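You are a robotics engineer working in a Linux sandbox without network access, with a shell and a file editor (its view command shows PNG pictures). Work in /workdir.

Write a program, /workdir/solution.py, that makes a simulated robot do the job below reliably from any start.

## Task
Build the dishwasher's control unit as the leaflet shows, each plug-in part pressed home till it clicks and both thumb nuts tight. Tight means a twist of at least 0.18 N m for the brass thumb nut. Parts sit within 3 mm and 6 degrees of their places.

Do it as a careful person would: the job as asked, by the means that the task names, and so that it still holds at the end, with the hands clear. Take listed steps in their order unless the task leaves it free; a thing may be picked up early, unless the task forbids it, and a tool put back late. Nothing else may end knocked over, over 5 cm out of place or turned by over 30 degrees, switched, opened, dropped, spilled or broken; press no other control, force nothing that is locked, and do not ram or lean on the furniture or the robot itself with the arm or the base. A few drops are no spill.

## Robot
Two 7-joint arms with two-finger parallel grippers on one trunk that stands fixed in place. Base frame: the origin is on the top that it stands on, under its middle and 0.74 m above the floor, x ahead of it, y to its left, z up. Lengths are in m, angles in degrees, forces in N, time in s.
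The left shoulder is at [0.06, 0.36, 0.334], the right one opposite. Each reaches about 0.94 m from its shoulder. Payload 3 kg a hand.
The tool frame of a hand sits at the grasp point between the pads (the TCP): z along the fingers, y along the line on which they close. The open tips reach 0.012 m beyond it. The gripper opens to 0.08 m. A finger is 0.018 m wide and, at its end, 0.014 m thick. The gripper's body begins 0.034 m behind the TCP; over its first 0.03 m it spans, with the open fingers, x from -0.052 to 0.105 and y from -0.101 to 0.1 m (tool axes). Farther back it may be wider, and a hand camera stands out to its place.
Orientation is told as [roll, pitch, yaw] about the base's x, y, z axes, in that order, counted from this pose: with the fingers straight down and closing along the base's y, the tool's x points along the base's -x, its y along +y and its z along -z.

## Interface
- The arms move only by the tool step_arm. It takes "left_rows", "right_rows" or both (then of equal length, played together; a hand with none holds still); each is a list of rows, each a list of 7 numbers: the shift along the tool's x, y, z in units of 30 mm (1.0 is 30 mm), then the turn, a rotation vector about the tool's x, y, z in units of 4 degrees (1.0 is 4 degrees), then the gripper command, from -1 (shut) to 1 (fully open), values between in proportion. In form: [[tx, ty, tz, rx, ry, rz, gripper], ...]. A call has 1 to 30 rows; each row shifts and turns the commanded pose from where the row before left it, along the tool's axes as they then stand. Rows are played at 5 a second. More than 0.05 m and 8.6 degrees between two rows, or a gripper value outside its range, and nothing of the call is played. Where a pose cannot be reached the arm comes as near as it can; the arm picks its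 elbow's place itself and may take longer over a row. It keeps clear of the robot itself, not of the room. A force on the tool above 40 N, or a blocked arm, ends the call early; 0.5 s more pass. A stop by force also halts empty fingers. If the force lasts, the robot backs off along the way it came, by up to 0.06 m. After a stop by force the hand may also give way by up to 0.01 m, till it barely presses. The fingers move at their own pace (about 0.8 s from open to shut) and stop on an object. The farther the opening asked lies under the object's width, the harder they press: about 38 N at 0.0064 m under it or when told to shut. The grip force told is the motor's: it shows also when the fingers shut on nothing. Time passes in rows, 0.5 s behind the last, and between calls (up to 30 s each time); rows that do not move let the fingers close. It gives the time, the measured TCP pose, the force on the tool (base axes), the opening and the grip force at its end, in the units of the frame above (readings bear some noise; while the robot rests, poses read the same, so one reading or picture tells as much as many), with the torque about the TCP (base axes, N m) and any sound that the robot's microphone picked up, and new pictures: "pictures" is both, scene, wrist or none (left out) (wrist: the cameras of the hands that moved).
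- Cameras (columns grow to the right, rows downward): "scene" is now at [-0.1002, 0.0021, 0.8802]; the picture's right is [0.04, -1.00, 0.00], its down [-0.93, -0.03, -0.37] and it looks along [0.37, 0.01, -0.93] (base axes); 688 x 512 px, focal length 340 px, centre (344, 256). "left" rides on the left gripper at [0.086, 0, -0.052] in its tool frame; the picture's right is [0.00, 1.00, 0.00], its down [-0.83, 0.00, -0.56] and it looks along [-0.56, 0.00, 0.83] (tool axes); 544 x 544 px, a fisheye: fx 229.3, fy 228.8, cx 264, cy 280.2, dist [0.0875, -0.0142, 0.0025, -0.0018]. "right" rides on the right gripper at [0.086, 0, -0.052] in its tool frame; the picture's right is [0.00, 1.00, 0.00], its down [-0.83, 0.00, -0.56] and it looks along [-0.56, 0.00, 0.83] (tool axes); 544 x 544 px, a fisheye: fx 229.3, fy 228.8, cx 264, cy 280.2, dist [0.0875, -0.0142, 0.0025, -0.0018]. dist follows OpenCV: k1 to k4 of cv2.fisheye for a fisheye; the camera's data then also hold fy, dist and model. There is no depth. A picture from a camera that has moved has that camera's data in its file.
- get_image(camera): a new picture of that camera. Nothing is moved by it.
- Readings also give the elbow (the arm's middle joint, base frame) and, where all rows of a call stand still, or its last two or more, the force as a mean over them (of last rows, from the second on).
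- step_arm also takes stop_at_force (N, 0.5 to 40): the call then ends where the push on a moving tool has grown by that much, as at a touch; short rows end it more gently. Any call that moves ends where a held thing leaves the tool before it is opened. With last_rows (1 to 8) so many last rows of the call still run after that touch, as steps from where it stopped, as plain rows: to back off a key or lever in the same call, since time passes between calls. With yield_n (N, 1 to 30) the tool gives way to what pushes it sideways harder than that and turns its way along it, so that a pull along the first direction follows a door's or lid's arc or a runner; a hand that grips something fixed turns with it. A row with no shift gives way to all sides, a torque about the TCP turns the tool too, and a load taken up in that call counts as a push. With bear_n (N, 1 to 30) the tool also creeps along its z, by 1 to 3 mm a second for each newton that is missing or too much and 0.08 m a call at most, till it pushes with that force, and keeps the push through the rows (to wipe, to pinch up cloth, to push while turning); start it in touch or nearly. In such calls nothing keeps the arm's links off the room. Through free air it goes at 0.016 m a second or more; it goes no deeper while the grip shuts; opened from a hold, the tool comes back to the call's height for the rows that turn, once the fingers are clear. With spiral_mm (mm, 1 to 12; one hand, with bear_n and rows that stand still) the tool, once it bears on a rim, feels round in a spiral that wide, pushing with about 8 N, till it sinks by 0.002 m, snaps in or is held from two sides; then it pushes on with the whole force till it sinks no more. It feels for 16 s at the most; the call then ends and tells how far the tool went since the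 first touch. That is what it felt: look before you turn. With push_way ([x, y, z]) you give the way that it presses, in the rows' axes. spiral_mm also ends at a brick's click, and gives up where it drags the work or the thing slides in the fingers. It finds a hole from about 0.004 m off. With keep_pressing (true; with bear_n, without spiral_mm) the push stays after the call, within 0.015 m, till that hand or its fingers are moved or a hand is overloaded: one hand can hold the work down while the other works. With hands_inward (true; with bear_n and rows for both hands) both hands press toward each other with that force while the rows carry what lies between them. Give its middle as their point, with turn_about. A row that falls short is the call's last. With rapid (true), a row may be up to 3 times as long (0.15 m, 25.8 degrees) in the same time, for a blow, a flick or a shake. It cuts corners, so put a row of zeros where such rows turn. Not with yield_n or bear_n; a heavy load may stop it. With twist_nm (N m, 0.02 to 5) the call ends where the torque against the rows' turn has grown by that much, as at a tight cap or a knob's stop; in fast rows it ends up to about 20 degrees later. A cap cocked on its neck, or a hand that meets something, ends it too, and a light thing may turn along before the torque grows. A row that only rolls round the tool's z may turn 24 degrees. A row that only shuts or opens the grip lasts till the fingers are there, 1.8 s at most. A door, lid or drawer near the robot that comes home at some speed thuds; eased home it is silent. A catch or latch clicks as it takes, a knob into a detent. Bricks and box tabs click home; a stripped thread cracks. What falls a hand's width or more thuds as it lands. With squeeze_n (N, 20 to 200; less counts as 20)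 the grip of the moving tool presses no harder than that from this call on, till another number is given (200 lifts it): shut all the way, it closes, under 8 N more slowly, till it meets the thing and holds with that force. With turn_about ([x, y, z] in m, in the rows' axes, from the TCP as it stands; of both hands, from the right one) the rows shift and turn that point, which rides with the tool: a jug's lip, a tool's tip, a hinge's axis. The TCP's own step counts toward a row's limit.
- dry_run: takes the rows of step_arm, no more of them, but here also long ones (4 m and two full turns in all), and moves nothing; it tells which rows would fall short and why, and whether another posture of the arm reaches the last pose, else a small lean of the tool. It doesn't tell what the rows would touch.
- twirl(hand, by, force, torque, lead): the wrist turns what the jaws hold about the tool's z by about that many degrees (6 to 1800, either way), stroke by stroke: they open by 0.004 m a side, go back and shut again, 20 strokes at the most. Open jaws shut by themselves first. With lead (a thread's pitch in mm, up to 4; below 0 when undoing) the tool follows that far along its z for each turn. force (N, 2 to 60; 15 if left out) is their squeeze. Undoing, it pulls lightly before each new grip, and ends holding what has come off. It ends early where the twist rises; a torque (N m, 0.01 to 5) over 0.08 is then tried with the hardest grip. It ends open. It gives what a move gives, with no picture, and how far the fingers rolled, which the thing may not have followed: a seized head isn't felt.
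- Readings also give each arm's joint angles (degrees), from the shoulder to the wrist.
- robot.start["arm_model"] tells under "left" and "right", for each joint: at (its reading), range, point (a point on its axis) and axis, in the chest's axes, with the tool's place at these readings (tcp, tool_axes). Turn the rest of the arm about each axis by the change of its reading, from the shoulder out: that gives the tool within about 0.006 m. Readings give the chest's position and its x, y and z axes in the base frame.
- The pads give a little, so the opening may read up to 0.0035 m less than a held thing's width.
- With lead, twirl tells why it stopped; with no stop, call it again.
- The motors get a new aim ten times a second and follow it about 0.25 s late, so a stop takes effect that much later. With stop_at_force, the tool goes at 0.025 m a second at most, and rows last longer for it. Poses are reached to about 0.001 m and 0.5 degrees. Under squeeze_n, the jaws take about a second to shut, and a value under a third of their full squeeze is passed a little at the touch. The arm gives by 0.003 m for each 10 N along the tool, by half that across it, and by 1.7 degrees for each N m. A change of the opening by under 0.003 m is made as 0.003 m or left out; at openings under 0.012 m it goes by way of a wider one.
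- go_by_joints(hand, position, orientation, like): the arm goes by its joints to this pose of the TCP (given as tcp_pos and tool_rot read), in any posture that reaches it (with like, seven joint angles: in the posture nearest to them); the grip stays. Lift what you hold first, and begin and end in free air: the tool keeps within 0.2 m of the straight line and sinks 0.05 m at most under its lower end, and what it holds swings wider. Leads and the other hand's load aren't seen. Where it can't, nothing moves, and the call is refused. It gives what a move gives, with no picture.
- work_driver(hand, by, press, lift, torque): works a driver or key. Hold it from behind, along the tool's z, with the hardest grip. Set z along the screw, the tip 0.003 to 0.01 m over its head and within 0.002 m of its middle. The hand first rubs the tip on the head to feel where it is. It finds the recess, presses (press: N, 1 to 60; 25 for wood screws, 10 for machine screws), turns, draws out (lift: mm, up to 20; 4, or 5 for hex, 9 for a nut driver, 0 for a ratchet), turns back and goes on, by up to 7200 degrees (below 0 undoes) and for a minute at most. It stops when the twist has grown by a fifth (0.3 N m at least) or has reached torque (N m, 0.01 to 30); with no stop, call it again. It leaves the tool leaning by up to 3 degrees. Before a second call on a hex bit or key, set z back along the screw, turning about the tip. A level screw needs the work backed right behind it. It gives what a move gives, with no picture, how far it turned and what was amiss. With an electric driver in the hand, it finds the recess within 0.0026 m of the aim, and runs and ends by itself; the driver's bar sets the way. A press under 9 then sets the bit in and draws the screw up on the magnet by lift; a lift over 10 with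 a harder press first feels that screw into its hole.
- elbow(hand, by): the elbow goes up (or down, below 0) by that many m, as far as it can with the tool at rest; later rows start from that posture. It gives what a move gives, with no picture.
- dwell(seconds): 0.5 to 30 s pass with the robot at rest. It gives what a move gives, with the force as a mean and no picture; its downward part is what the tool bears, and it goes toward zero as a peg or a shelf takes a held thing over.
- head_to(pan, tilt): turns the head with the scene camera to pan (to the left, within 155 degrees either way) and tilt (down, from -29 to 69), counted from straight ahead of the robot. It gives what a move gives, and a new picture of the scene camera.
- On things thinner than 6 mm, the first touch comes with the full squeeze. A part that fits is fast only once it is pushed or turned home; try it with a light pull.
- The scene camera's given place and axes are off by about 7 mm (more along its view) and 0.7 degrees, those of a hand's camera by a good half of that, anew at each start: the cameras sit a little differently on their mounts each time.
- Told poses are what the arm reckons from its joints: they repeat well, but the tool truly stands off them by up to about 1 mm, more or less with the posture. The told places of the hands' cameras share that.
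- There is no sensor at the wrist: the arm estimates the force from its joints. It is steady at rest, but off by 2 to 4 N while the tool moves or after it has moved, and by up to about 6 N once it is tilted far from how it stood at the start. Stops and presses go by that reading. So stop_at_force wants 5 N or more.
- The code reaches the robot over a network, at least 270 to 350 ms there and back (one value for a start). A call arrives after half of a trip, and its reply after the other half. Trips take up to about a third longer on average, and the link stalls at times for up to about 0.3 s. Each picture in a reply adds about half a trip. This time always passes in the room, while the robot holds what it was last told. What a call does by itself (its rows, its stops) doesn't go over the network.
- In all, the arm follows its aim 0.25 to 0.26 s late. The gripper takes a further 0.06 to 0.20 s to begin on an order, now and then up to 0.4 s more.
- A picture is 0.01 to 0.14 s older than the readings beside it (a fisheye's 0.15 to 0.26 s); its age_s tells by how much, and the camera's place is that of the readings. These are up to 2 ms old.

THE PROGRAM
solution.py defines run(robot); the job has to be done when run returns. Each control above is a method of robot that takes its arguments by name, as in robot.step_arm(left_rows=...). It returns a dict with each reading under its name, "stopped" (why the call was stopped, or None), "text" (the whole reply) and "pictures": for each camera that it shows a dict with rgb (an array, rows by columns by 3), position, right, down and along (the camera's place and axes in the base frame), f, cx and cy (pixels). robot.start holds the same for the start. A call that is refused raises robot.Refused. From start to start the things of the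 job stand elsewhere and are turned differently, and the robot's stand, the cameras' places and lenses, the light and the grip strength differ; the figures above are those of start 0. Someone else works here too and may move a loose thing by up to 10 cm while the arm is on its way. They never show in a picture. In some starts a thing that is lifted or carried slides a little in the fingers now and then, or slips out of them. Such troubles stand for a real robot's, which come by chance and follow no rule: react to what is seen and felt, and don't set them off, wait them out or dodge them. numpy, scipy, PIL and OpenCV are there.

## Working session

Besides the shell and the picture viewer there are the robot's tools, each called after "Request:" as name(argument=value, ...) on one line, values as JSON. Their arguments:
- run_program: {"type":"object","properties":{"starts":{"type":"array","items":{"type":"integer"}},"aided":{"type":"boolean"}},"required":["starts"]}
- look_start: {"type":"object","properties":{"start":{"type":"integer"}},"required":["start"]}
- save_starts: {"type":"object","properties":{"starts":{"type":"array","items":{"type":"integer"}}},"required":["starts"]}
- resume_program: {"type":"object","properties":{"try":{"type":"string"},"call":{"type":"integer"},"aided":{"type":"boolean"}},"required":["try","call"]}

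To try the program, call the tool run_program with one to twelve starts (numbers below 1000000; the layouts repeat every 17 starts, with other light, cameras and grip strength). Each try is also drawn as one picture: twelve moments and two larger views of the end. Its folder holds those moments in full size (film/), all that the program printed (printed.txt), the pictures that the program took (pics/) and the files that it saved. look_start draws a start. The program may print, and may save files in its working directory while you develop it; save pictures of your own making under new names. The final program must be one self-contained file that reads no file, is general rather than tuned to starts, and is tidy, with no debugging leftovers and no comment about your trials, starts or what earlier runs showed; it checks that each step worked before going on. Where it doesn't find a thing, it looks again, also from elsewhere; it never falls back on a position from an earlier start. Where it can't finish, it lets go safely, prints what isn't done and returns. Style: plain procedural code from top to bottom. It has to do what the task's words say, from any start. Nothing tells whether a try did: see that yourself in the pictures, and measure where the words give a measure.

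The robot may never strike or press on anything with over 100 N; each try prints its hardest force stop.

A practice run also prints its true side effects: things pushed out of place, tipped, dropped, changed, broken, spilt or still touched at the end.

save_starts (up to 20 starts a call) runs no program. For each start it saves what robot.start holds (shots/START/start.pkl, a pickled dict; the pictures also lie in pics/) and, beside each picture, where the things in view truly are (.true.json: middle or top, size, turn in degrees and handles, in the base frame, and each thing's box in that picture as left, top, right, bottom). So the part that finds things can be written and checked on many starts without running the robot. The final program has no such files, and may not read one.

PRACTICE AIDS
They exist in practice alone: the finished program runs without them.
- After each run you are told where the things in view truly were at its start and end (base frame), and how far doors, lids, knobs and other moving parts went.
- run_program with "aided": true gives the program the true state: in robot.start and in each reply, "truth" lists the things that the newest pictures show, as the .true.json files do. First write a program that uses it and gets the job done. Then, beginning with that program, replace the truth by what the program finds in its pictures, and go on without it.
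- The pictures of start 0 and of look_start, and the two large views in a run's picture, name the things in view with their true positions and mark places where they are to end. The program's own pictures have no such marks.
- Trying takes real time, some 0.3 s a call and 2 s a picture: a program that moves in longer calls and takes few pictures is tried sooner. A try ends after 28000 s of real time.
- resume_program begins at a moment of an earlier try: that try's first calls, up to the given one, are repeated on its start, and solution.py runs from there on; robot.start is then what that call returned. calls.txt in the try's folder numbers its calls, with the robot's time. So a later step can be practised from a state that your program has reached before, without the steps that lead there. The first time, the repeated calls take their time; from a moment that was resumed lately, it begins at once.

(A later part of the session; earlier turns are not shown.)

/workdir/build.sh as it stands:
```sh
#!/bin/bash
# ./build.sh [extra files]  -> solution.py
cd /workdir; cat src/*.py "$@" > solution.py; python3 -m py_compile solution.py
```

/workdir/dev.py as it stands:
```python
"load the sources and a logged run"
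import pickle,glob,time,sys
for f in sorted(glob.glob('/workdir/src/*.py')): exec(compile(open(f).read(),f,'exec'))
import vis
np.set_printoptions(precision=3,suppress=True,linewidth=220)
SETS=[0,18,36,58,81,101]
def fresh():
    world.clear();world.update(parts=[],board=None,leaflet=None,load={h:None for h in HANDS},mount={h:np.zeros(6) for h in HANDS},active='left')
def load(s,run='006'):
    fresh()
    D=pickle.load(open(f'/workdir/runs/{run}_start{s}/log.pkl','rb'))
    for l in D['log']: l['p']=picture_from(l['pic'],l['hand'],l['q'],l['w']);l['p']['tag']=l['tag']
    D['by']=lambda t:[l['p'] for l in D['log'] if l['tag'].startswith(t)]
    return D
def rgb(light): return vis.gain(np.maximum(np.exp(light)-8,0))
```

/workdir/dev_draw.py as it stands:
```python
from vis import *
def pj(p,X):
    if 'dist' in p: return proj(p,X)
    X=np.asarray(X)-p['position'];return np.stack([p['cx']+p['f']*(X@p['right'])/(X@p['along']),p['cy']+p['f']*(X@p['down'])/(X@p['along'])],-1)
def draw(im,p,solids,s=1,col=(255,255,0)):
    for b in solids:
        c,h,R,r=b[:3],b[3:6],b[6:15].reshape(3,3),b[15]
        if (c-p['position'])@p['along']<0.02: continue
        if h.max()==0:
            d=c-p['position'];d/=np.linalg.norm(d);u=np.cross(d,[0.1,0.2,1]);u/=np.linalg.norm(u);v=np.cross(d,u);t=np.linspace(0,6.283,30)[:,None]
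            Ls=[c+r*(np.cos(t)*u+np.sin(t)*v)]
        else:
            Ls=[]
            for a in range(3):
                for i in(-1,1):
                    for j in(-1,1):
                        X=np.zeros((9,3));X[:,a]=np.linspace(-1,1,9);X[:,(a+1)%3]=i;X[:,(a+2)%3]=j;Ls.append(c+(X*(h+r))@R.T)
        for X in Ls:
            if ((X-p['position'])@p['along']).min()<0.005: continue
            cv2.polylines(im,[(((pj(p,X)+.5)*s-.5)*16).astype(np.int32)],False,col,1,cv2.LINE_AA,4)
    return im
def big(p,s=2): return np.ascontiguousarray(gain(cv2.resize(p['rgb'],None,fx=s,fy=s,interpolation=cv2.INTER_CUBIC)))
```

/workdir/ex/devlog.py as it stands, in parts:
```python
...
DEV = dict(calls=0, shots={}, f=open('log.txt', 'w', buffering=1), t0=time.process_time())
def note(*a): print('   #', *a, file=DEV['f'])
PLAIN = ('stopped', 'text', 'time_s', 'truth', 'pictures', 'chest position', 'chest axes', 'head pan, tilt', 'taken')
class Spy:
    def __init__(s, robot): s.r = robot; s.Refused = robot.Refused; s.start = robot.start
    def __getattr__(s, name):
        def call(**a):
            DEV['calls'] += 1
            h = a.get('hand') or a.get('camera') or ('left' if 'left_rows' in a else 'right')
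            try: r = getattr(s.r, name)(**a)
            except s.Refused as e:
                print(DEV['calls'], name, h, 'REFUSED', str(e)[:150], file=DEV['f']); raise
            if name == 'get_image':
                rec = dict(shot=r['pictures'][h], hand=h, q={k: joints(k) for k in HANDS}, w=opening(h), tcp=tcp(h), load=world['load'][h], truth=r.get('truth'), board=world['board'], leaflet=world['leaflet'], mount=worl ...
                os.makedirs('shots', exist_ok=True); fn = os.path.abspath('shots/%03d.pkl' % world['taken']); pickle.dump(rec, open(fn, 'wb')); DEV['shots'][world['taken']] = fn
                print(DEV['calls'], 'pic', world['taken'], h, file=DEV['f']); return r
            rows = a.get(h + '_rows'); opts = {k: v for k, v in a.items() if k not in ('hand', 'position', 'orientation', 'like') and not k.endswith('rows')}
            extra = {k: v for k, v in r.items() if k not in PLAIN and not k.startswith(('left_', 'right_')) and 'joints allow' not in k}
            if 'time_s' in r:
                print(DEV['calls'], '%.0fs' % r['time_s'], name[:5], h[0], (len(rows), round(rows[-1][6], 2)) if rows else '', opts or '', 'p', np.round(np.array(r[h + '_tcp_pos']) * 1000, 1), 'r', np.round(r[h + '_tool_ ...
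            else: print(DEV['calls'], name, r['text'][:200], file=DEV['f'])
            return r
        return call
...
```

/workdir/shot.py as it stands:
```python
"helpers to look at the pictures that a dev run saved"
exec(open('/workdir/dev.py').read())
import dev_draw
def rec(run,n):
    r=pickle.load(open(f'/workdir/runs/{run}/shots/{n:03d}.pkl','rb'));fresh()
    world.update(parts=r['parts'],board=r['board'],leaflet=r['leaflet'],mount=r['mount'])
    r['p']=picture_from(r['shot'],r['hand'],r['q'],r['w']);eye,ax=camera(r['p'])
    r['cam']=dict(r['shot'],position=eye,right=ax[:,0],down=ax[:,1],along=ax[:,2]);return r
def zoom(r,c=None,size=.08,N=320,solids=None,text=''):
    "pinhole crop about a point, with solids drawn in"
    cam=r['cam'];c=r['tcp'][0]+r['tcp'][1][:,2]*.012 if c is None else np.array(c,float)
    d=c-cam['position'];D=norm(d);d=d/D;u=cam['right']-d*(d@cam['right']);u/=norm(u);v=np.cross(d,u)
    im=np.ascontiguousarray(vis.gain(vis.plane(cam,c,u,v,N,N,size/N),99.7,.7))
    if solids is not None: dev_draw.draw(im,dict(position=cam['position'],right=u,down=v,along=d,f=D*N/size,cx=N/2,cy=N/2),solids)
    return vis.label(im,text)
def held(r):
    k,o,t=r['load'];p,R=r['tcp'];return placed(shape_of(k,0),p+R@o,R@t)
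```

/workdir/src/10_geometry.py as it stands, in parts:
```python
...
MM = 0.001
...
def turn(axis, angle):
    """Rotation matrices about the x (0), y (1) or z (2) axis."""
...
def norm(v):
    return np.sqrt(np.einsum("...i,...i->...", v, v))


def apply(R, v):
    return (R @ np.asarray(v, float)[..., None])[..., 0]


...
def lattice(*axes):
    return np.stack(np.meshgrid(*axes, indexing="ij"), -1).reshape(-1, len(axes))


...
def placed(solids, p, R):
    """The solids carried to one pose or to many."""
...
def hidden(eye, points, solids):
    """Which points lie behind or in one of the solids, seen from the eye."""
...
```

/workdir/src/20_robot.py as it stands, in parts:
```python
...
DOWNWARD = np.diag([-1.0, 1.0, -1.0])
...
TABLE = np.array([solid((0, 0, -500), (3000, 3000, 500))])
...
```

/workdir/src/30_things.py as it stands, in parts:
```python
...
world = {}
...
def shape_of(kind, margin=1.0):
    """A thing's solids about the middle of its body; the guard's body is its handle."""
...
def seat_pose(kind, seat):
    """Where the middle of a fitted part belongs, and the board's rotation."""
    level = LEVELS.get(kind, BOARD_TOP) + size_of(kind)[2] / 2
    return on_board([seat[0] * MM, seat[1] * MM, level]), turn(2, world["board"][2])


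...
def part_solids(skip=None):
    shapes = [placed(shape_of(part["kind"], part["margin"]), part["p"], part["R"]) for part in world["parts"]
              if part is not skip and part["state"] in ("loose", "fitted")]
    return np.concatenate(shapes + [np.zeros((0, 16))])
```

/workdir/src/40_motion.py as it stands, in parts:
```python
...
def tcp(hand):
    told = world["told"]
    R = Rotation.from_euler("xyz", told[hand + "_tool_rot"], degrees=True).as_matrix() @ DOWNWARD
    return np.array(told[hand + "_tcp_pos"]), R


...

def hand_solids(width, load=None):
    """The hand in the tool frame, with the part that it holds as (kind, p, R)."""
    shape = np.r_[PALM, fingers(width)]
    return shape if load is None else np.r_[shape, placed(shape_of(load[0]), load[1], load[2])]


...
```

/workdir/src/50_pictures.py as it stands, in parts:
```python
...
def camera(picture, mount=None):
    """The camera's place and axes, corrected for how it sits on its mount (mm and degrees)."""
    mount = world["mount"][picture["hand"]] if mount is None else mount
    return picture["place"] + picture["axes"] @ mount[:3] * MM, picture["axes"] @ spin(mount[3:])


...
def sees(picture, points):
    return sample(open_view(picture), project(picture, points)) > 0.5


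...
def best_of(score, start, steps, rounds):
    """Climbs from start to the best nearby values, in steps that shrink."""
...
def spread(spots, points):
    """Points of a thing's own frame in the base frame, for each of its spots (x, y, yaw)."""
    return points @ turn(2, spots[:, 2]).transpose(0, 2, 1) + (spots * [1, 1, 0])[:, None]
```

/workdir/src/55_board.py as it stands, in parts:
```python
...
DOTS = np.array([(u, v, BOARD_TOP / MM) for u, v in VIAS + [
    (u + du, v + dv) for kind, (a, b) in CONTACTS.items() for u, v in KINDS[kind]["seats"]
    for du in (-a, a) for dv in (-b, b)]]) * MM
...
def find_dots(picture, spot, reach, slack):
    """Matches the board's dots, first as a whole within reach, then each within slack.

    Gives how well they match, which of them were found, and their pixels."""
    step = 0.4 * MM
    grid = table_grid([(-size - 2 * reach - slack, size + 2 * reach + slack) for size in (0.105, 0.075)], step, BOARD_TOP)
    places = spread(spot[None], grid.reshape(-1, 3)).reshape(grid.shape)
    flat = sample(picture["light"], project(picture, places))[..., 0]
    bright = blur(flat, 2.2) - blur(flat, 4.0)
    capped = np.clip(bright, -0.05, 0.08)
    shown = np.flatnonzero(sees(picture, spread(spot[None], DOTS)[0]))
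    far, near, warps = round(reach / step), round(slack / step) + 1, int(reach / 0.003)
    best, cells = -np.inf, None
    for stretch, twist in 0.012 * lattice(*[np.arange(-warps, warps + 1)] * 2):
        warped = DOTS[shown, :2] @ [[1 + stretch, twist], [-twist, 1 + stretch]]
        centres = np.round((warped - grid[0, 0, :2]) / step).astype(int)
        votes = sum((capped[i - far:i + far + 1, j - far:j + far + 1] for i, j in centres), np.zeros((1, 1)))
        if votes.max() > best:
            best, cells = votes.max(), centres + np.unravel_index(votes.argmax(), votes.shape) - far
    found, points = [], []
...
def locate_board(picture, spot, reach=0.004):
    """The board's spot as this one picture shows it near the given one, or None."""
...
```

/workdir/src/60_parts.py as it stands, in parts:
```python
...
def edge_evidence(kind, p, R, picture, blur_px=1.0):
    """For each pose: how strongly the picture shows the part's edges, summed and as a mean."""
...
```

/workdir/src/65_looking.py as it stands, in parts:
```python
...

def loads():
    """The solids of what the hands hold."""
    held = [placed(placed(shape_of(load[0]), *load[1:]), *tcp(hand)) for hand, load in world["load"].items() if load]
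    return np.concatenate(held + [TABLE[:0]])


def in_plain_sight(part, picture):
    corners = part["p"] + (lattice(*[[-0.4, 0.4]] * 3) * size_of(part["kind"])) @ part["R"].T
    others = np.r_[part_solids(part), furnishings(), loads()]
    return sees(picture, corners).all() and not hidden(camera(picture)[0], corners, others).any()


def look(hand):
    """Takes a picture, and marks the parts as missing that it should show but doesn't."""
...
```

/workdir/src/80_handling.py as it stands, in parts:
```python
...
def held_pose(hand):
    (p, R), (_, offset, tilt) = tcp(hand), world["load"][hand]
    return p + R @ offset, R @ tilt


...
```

View /workdir/v/a.png

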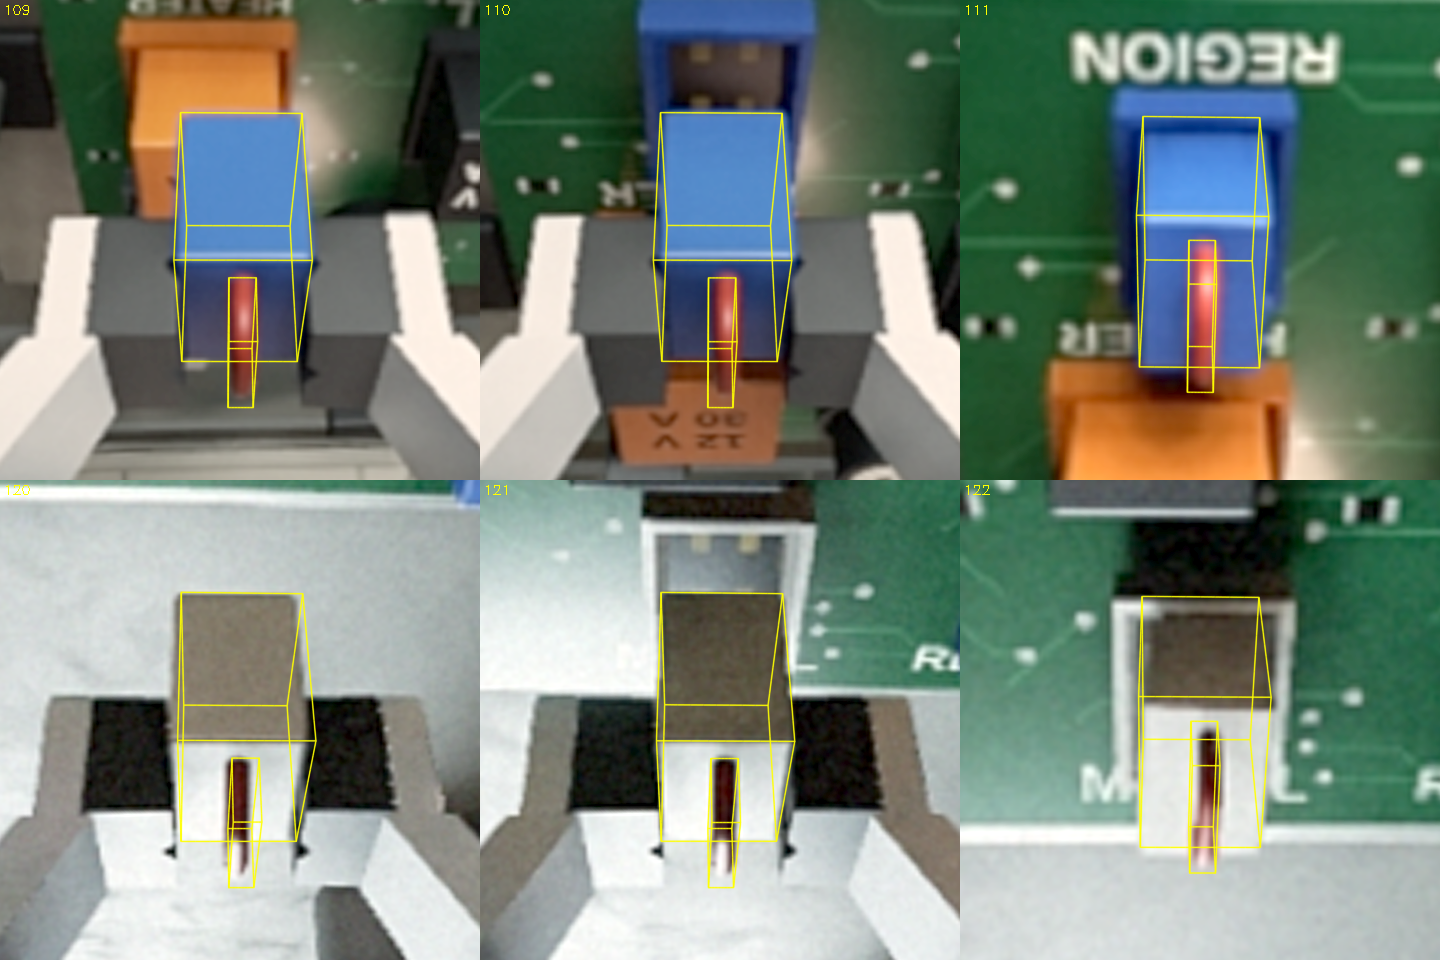

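```bash
cd /workdir && python3 - <<'E'
s=open('ex/devlog.py').read()
s=s.replace("""'w %.1f' % (r[h + '_grip_width'] * 1000), 'STOP: %s' % r['stopped'] if r['stopped'] else '', extra or ''""",
"""'T', np.round(r[h + '_wrist_torque'], 2), 'w %.1f' % (r[h + '_grip_width'] * 1000), 'STOP: %s' % short(r['stopped']) if r['stopped'] else '', extra or ''""")
s=s.replace("and 'joints allow' not in k}","and 'joints allow' not in k and not k.startswith('stopped in')}")
s=s.replace("class Spy:","def short(t): return t.split('(')[0] + 'touch' if 'changed by as much' in t else t\nclass Spy:")
s=s.replace("{k: v for k, v in a.items() if k not in ('hand', 'position', 'orientation', 'like') and not k.endswith('rows')}","' '.join('%s=%s' % (k[:6], v) for k, v in a.items() if k not in ('hand', 'position', 'orientation', 'like') and not k.endswith('rows'))")
s=s.replace("np.round(np.array(r[h + '_tcp_pos']) * 1000, 1), 'r', np.round(r[h + '_tool_rot']).astype(int), 'F', np.round(r[h + '_force'], 1), 'T', np.round(r[h + '_wrist_torque'], 2),","fmt(np.array(r[h + '_tcp_pos']) * 1000, 1), 'r', fmt(r[h + '_tool_rot'], 1), 'F', fmt(r[h + '_force'], 0), 'T', fmt(r[h + '_wrist_torque'], 2),")
s=s.replace("def note(*a): print('   #', *a, file=DEV['f'])","def fmt(v, n): return ','.join('%.*f' % (n, x) for x in v)\ndef note(*a): print('   #', *[str(x).replace('np.float64', '') for x in a], file=DEV['f'])")
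open('ex/devlog.py','w').write(s)
E
ls runs/008_start0/cp | tr '\n' ' '; echo '{"resume":"008_start0/cp/0458.pkl","count":2}' > cfg.json; ./build.sh ex/devlog.py; grep -n "go_by_joints\|get_image" runs/008_start0/calls.txt | sed -n '/^45[0-9]/p'
```

```text
0167.pkl 0184.pkl 0203.pkl 0219.pkl 0236.pkl 0256.pkl 0274.pkl 0293.pkl 0303.pkl 0318.pkl 0334.pkl 0350.pkl 0370.pkl 0389.pkl 0403.pkl 0421.pkl 0440.pkl 0458.pkl 0475.pkl 0492.pkl 0508.pkl 0527.pkl 0543.pkl 0561.pkl 0578.pkl 0597.pkl 0614.pkl 0635.pkl 0656.pkl 451:451 966.0 s go_by_joints
452:452 968.9 s go_by_joints
453:453 969.3 s get_image
458:458 978.8 s get_image
459:459 980.7 s go_by_joints
```

Request:
resume_program(try="008_start0", call=458)

```text
start 0: the program ran to its end; ended at 1121 s after 71 calls; force stops 1, the hardest at 55 N; side effects: none; picture: runs/009_start0/film.png
truly, at the start (base frame, m): control board chassis middle [0.304, 0.108, 0.042], turned -93.0 degrees; spacer post middle [0.233, 0.462, 0.026], turned -50.0 degrees; spacer post middle [0.414, 0.467, 0.026], turned 55.0 degrees; splash guard middle [0.459, 0.089, 0.012], turned -90.0 degrees; small relay middle [0.346, 0.47, 0.01], turned -43.0 degrees; small relay middle [0.435, 0.3, 0.01], turned -18.0 degrees; small relay middle [0.381, 0.317, 0.01], turned -95.0 degrees; heater relay middle [0.137, 0.166, 0.016], turned -84.0 degrees; red fuse plug middle [0.162, 0.078, 0.007], turned 114.0 degrees; yellow fuse plug middle [0.05, -0.093, 0.007], turned -110.0 degrees; white jumper middle [0.449, -0.114, 0.008], turned 35.0 degrees; blue jumper middle [0.14, -0.128, 0.008], turned 18.0 degrees; program module middle [0.248, 0.351, 0.008], turned -178.0 degrees; capacitor can middle [0.258, -0.343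, 0.014], turned 131.0 degrees; round buzzer middle [0.279, -0.228, 0.01], turned 9.0 degrees; brass thumb nut middle [0.167, -0.057, 0.007], turned -56.0 degrees
truly, at the end (base frame, m): control board chassis middle [0.303, 0.107, 0.042], turned -93.0 degrees; spacer post middle [0.233, 0.462, 0.026], turned -50.0 degrees; spacer post middle [0.414, 0.467, 0.026], turned 55.0 degrees; splash guard middle [0.459, 0.089, 0.012], turned -90.0 degrees; small relay middle [0.302, 0.087, 0.026], turned -92.0 degrees; small relay middle [0.304, 0.135, 0.026], turned -93.0 degrees; small relay middle [0.306, 0.183, 0.026], turned 88.0 degrees; heater relay middle [0.3, 0.029, 0.028], turned -92.0 degrees; red fuse plug middle [0.257, 0.189, 0.025], turned 88.0 degrees; yellow fuse plug middle [0.255, 0.145, 0.025], turned -92.0 degrees; white jumper middle [0.252, 0.083, 0.028], turned -92.0 degrees; blue jumper middle [0.25, 0.035, 0.028], turned 88.0 degrees; program module middle [0.349, 0.017, 0.028], turned -92.0 degrees; capacitor can middle [0.356, 0.122, 0.034], turned 16.0 degrees; round buzzer middle [0.353, 0.069, 0.022], turned 23.0 degrees; brass thumb nut middle [0.167, -0.057, 0.007], turned -56.0 degrees
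Not done: spacer, spacer, guard, thumb nut, thumb nut
t 1120.5 cpu 10
```

```bash
cd /workdir; grep -A9 "# board" runs/009_start0/log.txt | cut -c1-330; grep -B3 -A3 "force on\|blocked" runs/009_start0/log.txt | cut -c1-330 | head -20
```

```text
   # board [-2.613 -1.144  0.167]
469 1000s step_ l (5, -1.0) stop_a=7.0 p 249.9,35.2,52.6 r 0.2,0.2,-2.2 F -1,1,1 T -0.13,-0.11,-0.01 w 14.1  
470 pic 110 left
471 1004s step_ l (13, -1.0) stop_a=7.0 p 250.0,35.2,40.8 r 0.2,0.3,-2.2 F -3,-0,2 T -0.03,-0.22,-0.17 w 14.1 STOP: stopped in row 11 touch 
   # first stop [0.201 0.033 4.5  ]
472 1005s step_ l (11, -1.0) bear_n=30.0 p 249.8,34.7,35.5 r 0.0,0.2,-2.3 F -2,-1,-0 T -0.14,-0.30,-0.29 w 14.1 STOP: stopped in row 5 (left hand): the force on the tool passed its limit at 55 N (the readings are from after the stop); the commanded pose is now the measured one {'heard': 'snap', 'stops so far': '1, the hardest at
   # pressed [ 0.001 -0.467 -0.8  ]
473 1007s step_ l (1, -0.53)  p 250.0,34.7,36.2 r 0.0,0.1,-2.3 F -3,-1,1 T 0.02,-0.28,-0.24 w 19.1  {'stops so far': '1, the hardest at 55 N'}
474 1008s step_ l (3, -0.53)  p 249.8,34.8,102.8 r 0.0,0.1,-2.3 F -2,0,-2 T -0.02,-0.27,-0.11 w 19.1  {'stops so far': '1, the hardest at 55 N'}
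475 pic 111 left
--
   # board [ 1.024  0.382 -0.136]
521 1103s step_ r (5, -1.0) stop_a=7.0 p 252.1,82.9,52.2 r -0.1,-0.2,-2.0 F -1,-1,0 T 0.11,0.08,-0.16 w 14.1  {'stops so far': '1, the hardest at 55 N'}
522 pic 121 right
523 1107s step_ r (13, -1.0) stop_a=7.0 p 252.0,83.2,37.7 r -0.1,-0.2,-2.0 F -1,-1,0 T 0.11,-0.01,0.01 w 14.1 STOP: stopped in row 13 touch {'stops so far': '1, the hardest at 55 N'}
   # first stop [0.021 0.686 1.4  ]
524 1110s step_ r (11, -1.0) bear_n=30.0 p 252.3,83.1,36.7 r 0.0,-0.2,-2.0 F -6,-7,29 T -0.18,0.11,-0.02 w 14.1  {'heard': 'snap', 'stops so far': '1, the hardest at 55 N'}
   # pressed [0.321 0.586 0.4  ]
525 1112s step_ r (1, -0.53)  p 252.3,83.0,36.6 r -0.1,-0.2,-2.1 F -1,0,0 T -0.04,0.09,0.00 w 19.1  {'stops so far': '1, the hardest at 55 N'}
526 1114s step_ r (3, -0.53)  p 251.8,82.5,90.6 r 0.0,-0.2,-2.1 F -1,0,-1 T -0.12,0.11,-0.02 w 19.1  {'stops so far': '1, the hardest at 55 N'}
527 pic 122 right
470 pic 110 left
471 1004s step_ l (13, -1.0) stop_a=7.0 p 250.0,35.2,40.8 r 0.2,0.3,-2.2 F -3,-0,2 T -0.03,-0.22,-0.17 w 14.1 STOP: stopped in row 11 touch 
   # first stop [0.201 0.033 4.5  ]
472 1005s step_ l (11, -1.0) bear_n=30.0 p 249.8,34.7,35.5 r 0.0,0.2,-2.3 F -2,-1,-0 T -0.14,-0.30,-0.29 w 14.1 STOP: stopped in row 5 (left hand): the force on the tool passed its limit at 55 N (the readings are from after the stop); the commanded pose is now the measured one {'heard': 'snap', 'stops so far': '1, the hardest at
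   # pressed [ 0.001 -0.467 -0.8  ]
473 1007s step_ l (1, -0.53)  p 250.0,34.7,36.2 r 0.0,0.1,-2.3 F -3,-1,1 T 0.02,-0.28,-0.24 w 19.1  {'stops so far': '1, the hardest at 55 N'}
474 1008s step_ l (3, -0.53)  p 249.8,34.8,102.8 r 0.0,0.1,-2.3 F -2,0,-2 T -0.02,-0.27,-0.11 w 19.1  {'stops so far': '1, the hardest at 55 N'}
```

```bash
cd /workdir
python3 - <<'E'
s=open('src/55_board.py').read()
s=s.replace("""    shown = np.flatnonzero(sees(picture, spread(spot[None], DOTS)[0]))
""","""    dots = spread(spot[None], DOTS)[0]
    shown = np.flatnonzero(sees(picture, dots) & ~hidden(camera(picture)[0], dots, opaque_parts()))
""")
open('src/55_board.py','w').write(s)
s=open('src/40_motion.py').read()
s=s.replace('''def hand_solids(''','''def loads():
    """The solids of what the hands hold."""
    held = [placed(placed(shape_of(load[0]), *load[1:]), *tcp(hand)) for hand, load in world["load"].items() if load]
    return np.concatenate(held + [TABLE[:0]])


def opaque_parts():
    """The solids of the parts, but for the guard's clear plate."""
    solids = np.r_[part_solids(), loads()]
    return solids[solids[:, 3] < 0.1]


def hand_solids(''')
open('src/40_motion.py','w').write(s)
s=open('src/65_looking.py').read()
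a=s.index("def loads():");b=s.index("def in_plain_sight")
s=s[:a]+s[b:]
open('src/65_looking.py','w').write(s)
s=open('shot.py').read()
s=s.replace("    r['p']=picture_from","    h=r['hand'];world['load'][h]=r['load'];world['told']={h+'_tcp_pos':r['tcp'][0],h+'_tool_rot':Rotation.from_matrix(r['tcp'][1]@DOWNWARD).as_euler('xyz',degrees=True),h+'_grip_width':r['w']}\n    r['p']=picture_from")
open('shot.py','w').write(s)
E
cat > t7.py <<'E'
exec(open('/workdir/shot.py').read())
import os
def slid(load,moves):
    kind,offset,tilt=load
    T=turn(1,moves[:,3]);pivot=np.array([0,0,.004])
    return pivot+apply(T,offset*[1,0,1]-pivot)+moves[:,:3],T@tilt
def fit_held(hand,picture):
    load=world['load'][hand];p,R=tcp(hand)
    def strength(moves,b=1.0):
        o,T=slid(load,moves);s,l=edge_evidence(load[0],p+o@R.T,R@T,picture,b);return s/(l+5)
    near,s0=best_of(lambda m:strength(m)-(norm(m[:,:2])/.004)**2,np.zeros(4),[.0005,.0005,0,0],3)
    moves=lattice(np.arange(-8,8.1,1)*MM,[near[1]],np.arange(-4,12.1,1)*MM,np.arange(-20,21,4))
    far,s1=best_of(strength,moves[strength(moves,1.6).argmax()],[.0005,.0003,.0005,2],3)
    return near,s0,far,s1
for run in sys.argv[1:]:
  for f in sorted(glob.glob(f'runs/{run}/shots/*.pkl')):
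    n=int(f[-7:-4]);r=rec(run,n)
    if not r['load']: continue
    h=r['hand'];k=r['load'][0];t=time.time();near,s0,far,s1=fit_held(h,r['p']);t=time.time()-t
    txt=''
    sp,_=seat_pose(*r['steps'][0])
    if norm((held_pose(h)[0]-sp)[:2])<.01:
        spot=locate_board(r['p'],world['board'])
        if spot is None: txt='noboard'
        else:
            nd=len(find_dots(r['p'],spot,.001,.0012)[1]);world['board']=spot;o,T=slid(r['load'],near[None]);p,R=tcp(h);d=seat_pose(*r['steps'][0])[0]-(p+R@o[0])
            txt='dots %d seat %s mis %s dz %.0f'%(nd,(seat_pose(*r['steps'][0])[0][:2]*1000).round(1),(d[:2]*1000).round(1),-d[2]*1000)
    print(n,h[0],k[:9],'near',(near[:2]*1000).round(1),'%.2f'%s0,'far',(far*[1000,1000,1000,1]).round(1),'%+.2f'%(s1-s0),txt)
E
python3 t7.py 007_start0 008_start0 009_start0
```

```text
26 l buzzer near [-1.4 -0.1] 1.96 far [-6.1 -0.1  3.1  8. ] +0.37 dots 65 seat [353.6  68.1] mis [-2.5 -1.7] dz 64
27 l buzzer near [0.  0.4] 1.43 far [-6.4  0.4  3.4  9.5] +0.71 dots 62 seat [353.5  68.8] mis [-0.2  0.7] dz 16
31 r capacitor near [ 0.4 -0.1] 2.30 far [ 4.2  0.2 -1.1 -0.5] +0.12 
38 l capacitor near [-0.6  0.5] 2.18 far [-1.4  0.6  0.1  1.5] +0.04 dots 66 seat [356.4 122.2] mis [ 0.5 -0.9] dz 65
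39 l capacitor near [-0.6  0.5] 1.79 far [ 2.3  0.6 -4.   0. ] +0.39 dots 59 seat [356.4 122.5] mis [-0.4  0.2] dz 16
43 l program m near [ 1.  -0.8] 1.69 far [ 5.6 -0.8 -4.6 21. ] +0.63 
46 r program m near [-0.2 -0.1] 2.32 far [-0.9 -0.2  0.4 13. ] +0.17 dots 56 seat [349.7  17. ] mis [-1.8  1.3] dz 65
47 r program m near [-0.2 -0.5] 2.24 far [ 0.  -0.5 -0.2  1. ] +0.12 dots 38 seat [349.6  17.2] mis [-0.3  1.6] dz 17
50 l small rel near [0. 0.] 2.55 far [-0.4 -0.6 -0.6 -6.5] +0.11 
53 r small rel near [-0.2 -0.5] 2.27 far [-1.5 -0.4  0.5  3. ] +0.11 dots 52 seat [307.4 183.4] mis [1.5 1.4] dz 65
54 r small rel near [-0.5 -0.6] 1.91 far [ -3.6   0.3  -4.2 -24.5] +0.62 dots 49 seat [307.5 183.2] mis [0.3 1.5] dz 16
57 r small rel near [ 0.5 -0.1] 2.41 far [ 0.8 -0.3 -1.  -6.5] +0.16 
60 r small rel near [-0.1  0.1] 2.52 far [-7.6  0.2  3.6 13. ] +0.11 dots 48 seat [305.1 134.8] mis [ 0.5 -1.1] dz 66
61 r small rel near [ 0.1 -0.1] 1.76 far [  6.4   0.8  10.2 -11. ] +0.53 dots 41 seat [304.8 134.8] mis [-0.8  0.2] dz 16
65 l small rel near [1.8 0. ] 1.89 far [-2.  0.  2. -6.] +0.94 
68 l small rel near [-1.1 -0.1] 1.94 far [-2.3 -0.1 -0.8  6. ] +0.42 dots 49 seat [302.3  87.1] mis [-0.2  2.1] dz 65
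69 l small rel near [-0.1  0.1] 1.70 far [ 2.8  0.3 -3.9  7.5] +0.48 dots 34 seat [302.   87.1] mis [-1.1  0.2] dz 16
72 r heater re near [ 0.1 -0.5] 2.28 far [ 0.  -0.6  0.  -0.5] +0.04 dots 20 seat [300.3  28.8] mis [-0.7 -0.2] dz 65
73 r heater re near [-0.5 -0.5] 1.60 far [ 0.6 -0.6 -0.2  1.5] +0.23 dots 17 seat [300.1  29. ] mis [-0.2 -0.9] dz 16
79 l yellow fu near [-0.1 -0.1] 1.47 far [-0.6 -0.3 -1.1  5. ] +0.50 
82 l yellow fu near [0.4 0.2] 1.68 far [-0.5  0.4  0.6  0.5] +0.02 
85 l yellow fu near [-0.1  0.4] 1.54 far [ 2.6  1.1 -2.6 -3. ] +0.08 
88 r yellow fu near [-1.2  0. ] 1.83 far [-0.4  0.1 -0.6 -1. ] +0.08 dots 39 seat [255.3 145.3] mis [ 1.4 -1.3] dz 65
89 r yellow fu near [-0.9  0.2] 1.96 far [-0.6 -0.2 -0.4  1. ] +0.09 dots 30 seat [255.5 145.3] mis [ 1.  -0.8] dz 16
93 r red fuse near [-0.1 -0.1] 1.70 far [-2.9 -0.7  2.1 -3. ] +0.19 
96 r red fuse near [-1.5 -0.2] 2.07 far [-2.3 -0.5  0.5  1. ] +0.18 
99 l red fuse near [1.1 0.2] 2.11 far [-3.6  0.1  4.1  5.5] +0.28 
102 r red fuse near [-0.9 -0.4] 2.19 far [-1.1 -0.4  0.  -0.5] +0.08 dots 30 seat [257.1 189.6] mis [0.7 0. ] dz 65
103 r red fuse near [-0.4 -0.2] 2.44 far [-1.  -0.2  0.5  0. ] +0.01 dots 22 seat [257.2 189.3] mis [ 0.7 -0.8] dz 16
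106 l blue jump near [ 0.2 -0.1] 1.71 far [-3.  -0.6  2.4 -4. ] +0.58 
109 l blue jump near [ 0.2 -0.2] 1.69 far [-0.5 -0.2  0.5  2. ] +0.03 dots 25 seat [249.2  34.3] mis [-1.9 -1.2] dz 65
110 l blue jump near [0.4 0.2] 1.99 far [ 1.   0.2 -0.5  1.5] +0.06 dots 17 seat [248.8  34.9] mis [-0.4  0.4] dz 17
114 l white jum near [ 0.1 -0.2] 2.29 far [ 0.5 -0.2 -0.2  0.5] +0.03 
117 l white jum near [0.  0.2] 1.60 far [0.5 0.3 0.  5. ] +0.12 
120 r white jum near [-0.4 -0.2] 1.88 far [-0.9 -0.3  0.4  1. ] +0.05 dots 34 seat [252.1  83.6] mis [2.3 0.8] dz 65
121 r white jum near [-0.1  0.5] 2.19 far [-1.2  0.5  1.   0. ] +0.04 dots 26 seat [252.1  83. ] mis [ 0.3 -0.9] dz 16
124 l spacer near [-0.6  0.8] 1.37 far [ -3.2   0.6   7.6 -12. ] +0.82 
127 r spacer near [ 0.2 -0.4] 2.12 far [ 4.6 -0.7 -2.1 -4. ] +0.10 dots 22 seat [308.5 233. ] mis [ 1.7 -1.9] dz 94
128 r spacer near [0.  0.2] 1.97 far [-0.2  0.2  0.   1. ] +0.03 dots 24 seat [308.9 233.1] mis [0.5 0.1] dz 80
131 l spacer near [0.8 0.2] 2.09 far [0.1 0.2 0.4 1. ] +0.05 dots 26 seat [297.2 -20.4] mis [-1.9  0.9] dz 94
132 l spacer near [ 0.4 -1. ] 2.04 far [ 0.1 -1.   0.2  0.5] +0.08 dots 24 seat [296.7 -20.7] mis [ 0.2 -0.5] dz 80
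135 r guard near [-0.4  0.4] 1.43 far [ 3.3 -0.2 -2.3 -8.5] +0.93 dots 25 seat [302.8 106.4] mis [ 2.  -0.9] dz 38
136 r guard near [ 0.2 -0.4] 1.62 far [ 4.6 -1.3 -4.6 -9.5] +0.60 dots 24 seat [303.2 106.7] mis [ 0.7 -0. ] dz 25
139 l thumb nut near [0.8 0.1] 0.88 far [  2.9  -0.1  -5.4 -18. ] +1.18 
142 r thumb nut near [-0.5 -1. ] 1.48 far [-8.6 -0.4  5.  -2.5] +0.54 dots 18 seat [308.6 233.2] mis [1.4 0.8] dz 39
143 r thumb nut near [ 0.6 -0.9] 1.44 far [-7.8 -0.2  5.2 -2.5] +0.55 dots 16 seat [308.4 233.3] mis [0.  1.9] dz 25
146 l thumb nut near [ 0.9 -0.1] 1.44 far [-9.   0.2  6.4 -2. ] +0.90 dots 19 seat [297.  -21.2] mis [-2.1 -1. ] dz 40
147 l thumb nut near [-0.2 -0.1] 1.24 far [-9.1  0.1  5.6 -2. ] +0.65 dots 22 seat [296.6 -21.4] mis [-0.  -0.4] dz 24
109 l blue jump near [ 0.2 -0.2] 1.63 far [-1.  -0.2  1.   0.5] +0.07 dots 25 seat [249.2  34.4] mis [-1.9 -1.5] dz 66
110 l blue jump near [0.6 0.1] 2.01 far [ 1.6  0.3 -0.9  0.5] +0.05 dots 17 seat [248.8  34.9] mis [ 0.2 -0.5] dz 16
114 l white jum near [-0.5 -0.4] 2.24 far [ 1.1  0.1 -1.1  0. ] +0.07 
117 l white jum near [-0.6  0.5] 1.44 far [ 0.9  0.6 -1.4 -3.5] +0.11 
120 r white jum near [ 0.2 -0.4] 2.29 far [ 1.5 -0.5 -0.9  1.5] +0.11 dots 22 seat [251.7  82.9] mis [0.6 1.2] dz 66
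121 r white jum near [-0.1 -0.2] 2.10 far [ 0.9 -0.4 -0.9  1. ] +0.09 dots 12 seat [251.8  82.9] mis [-0.2  0.3] dz 16
```

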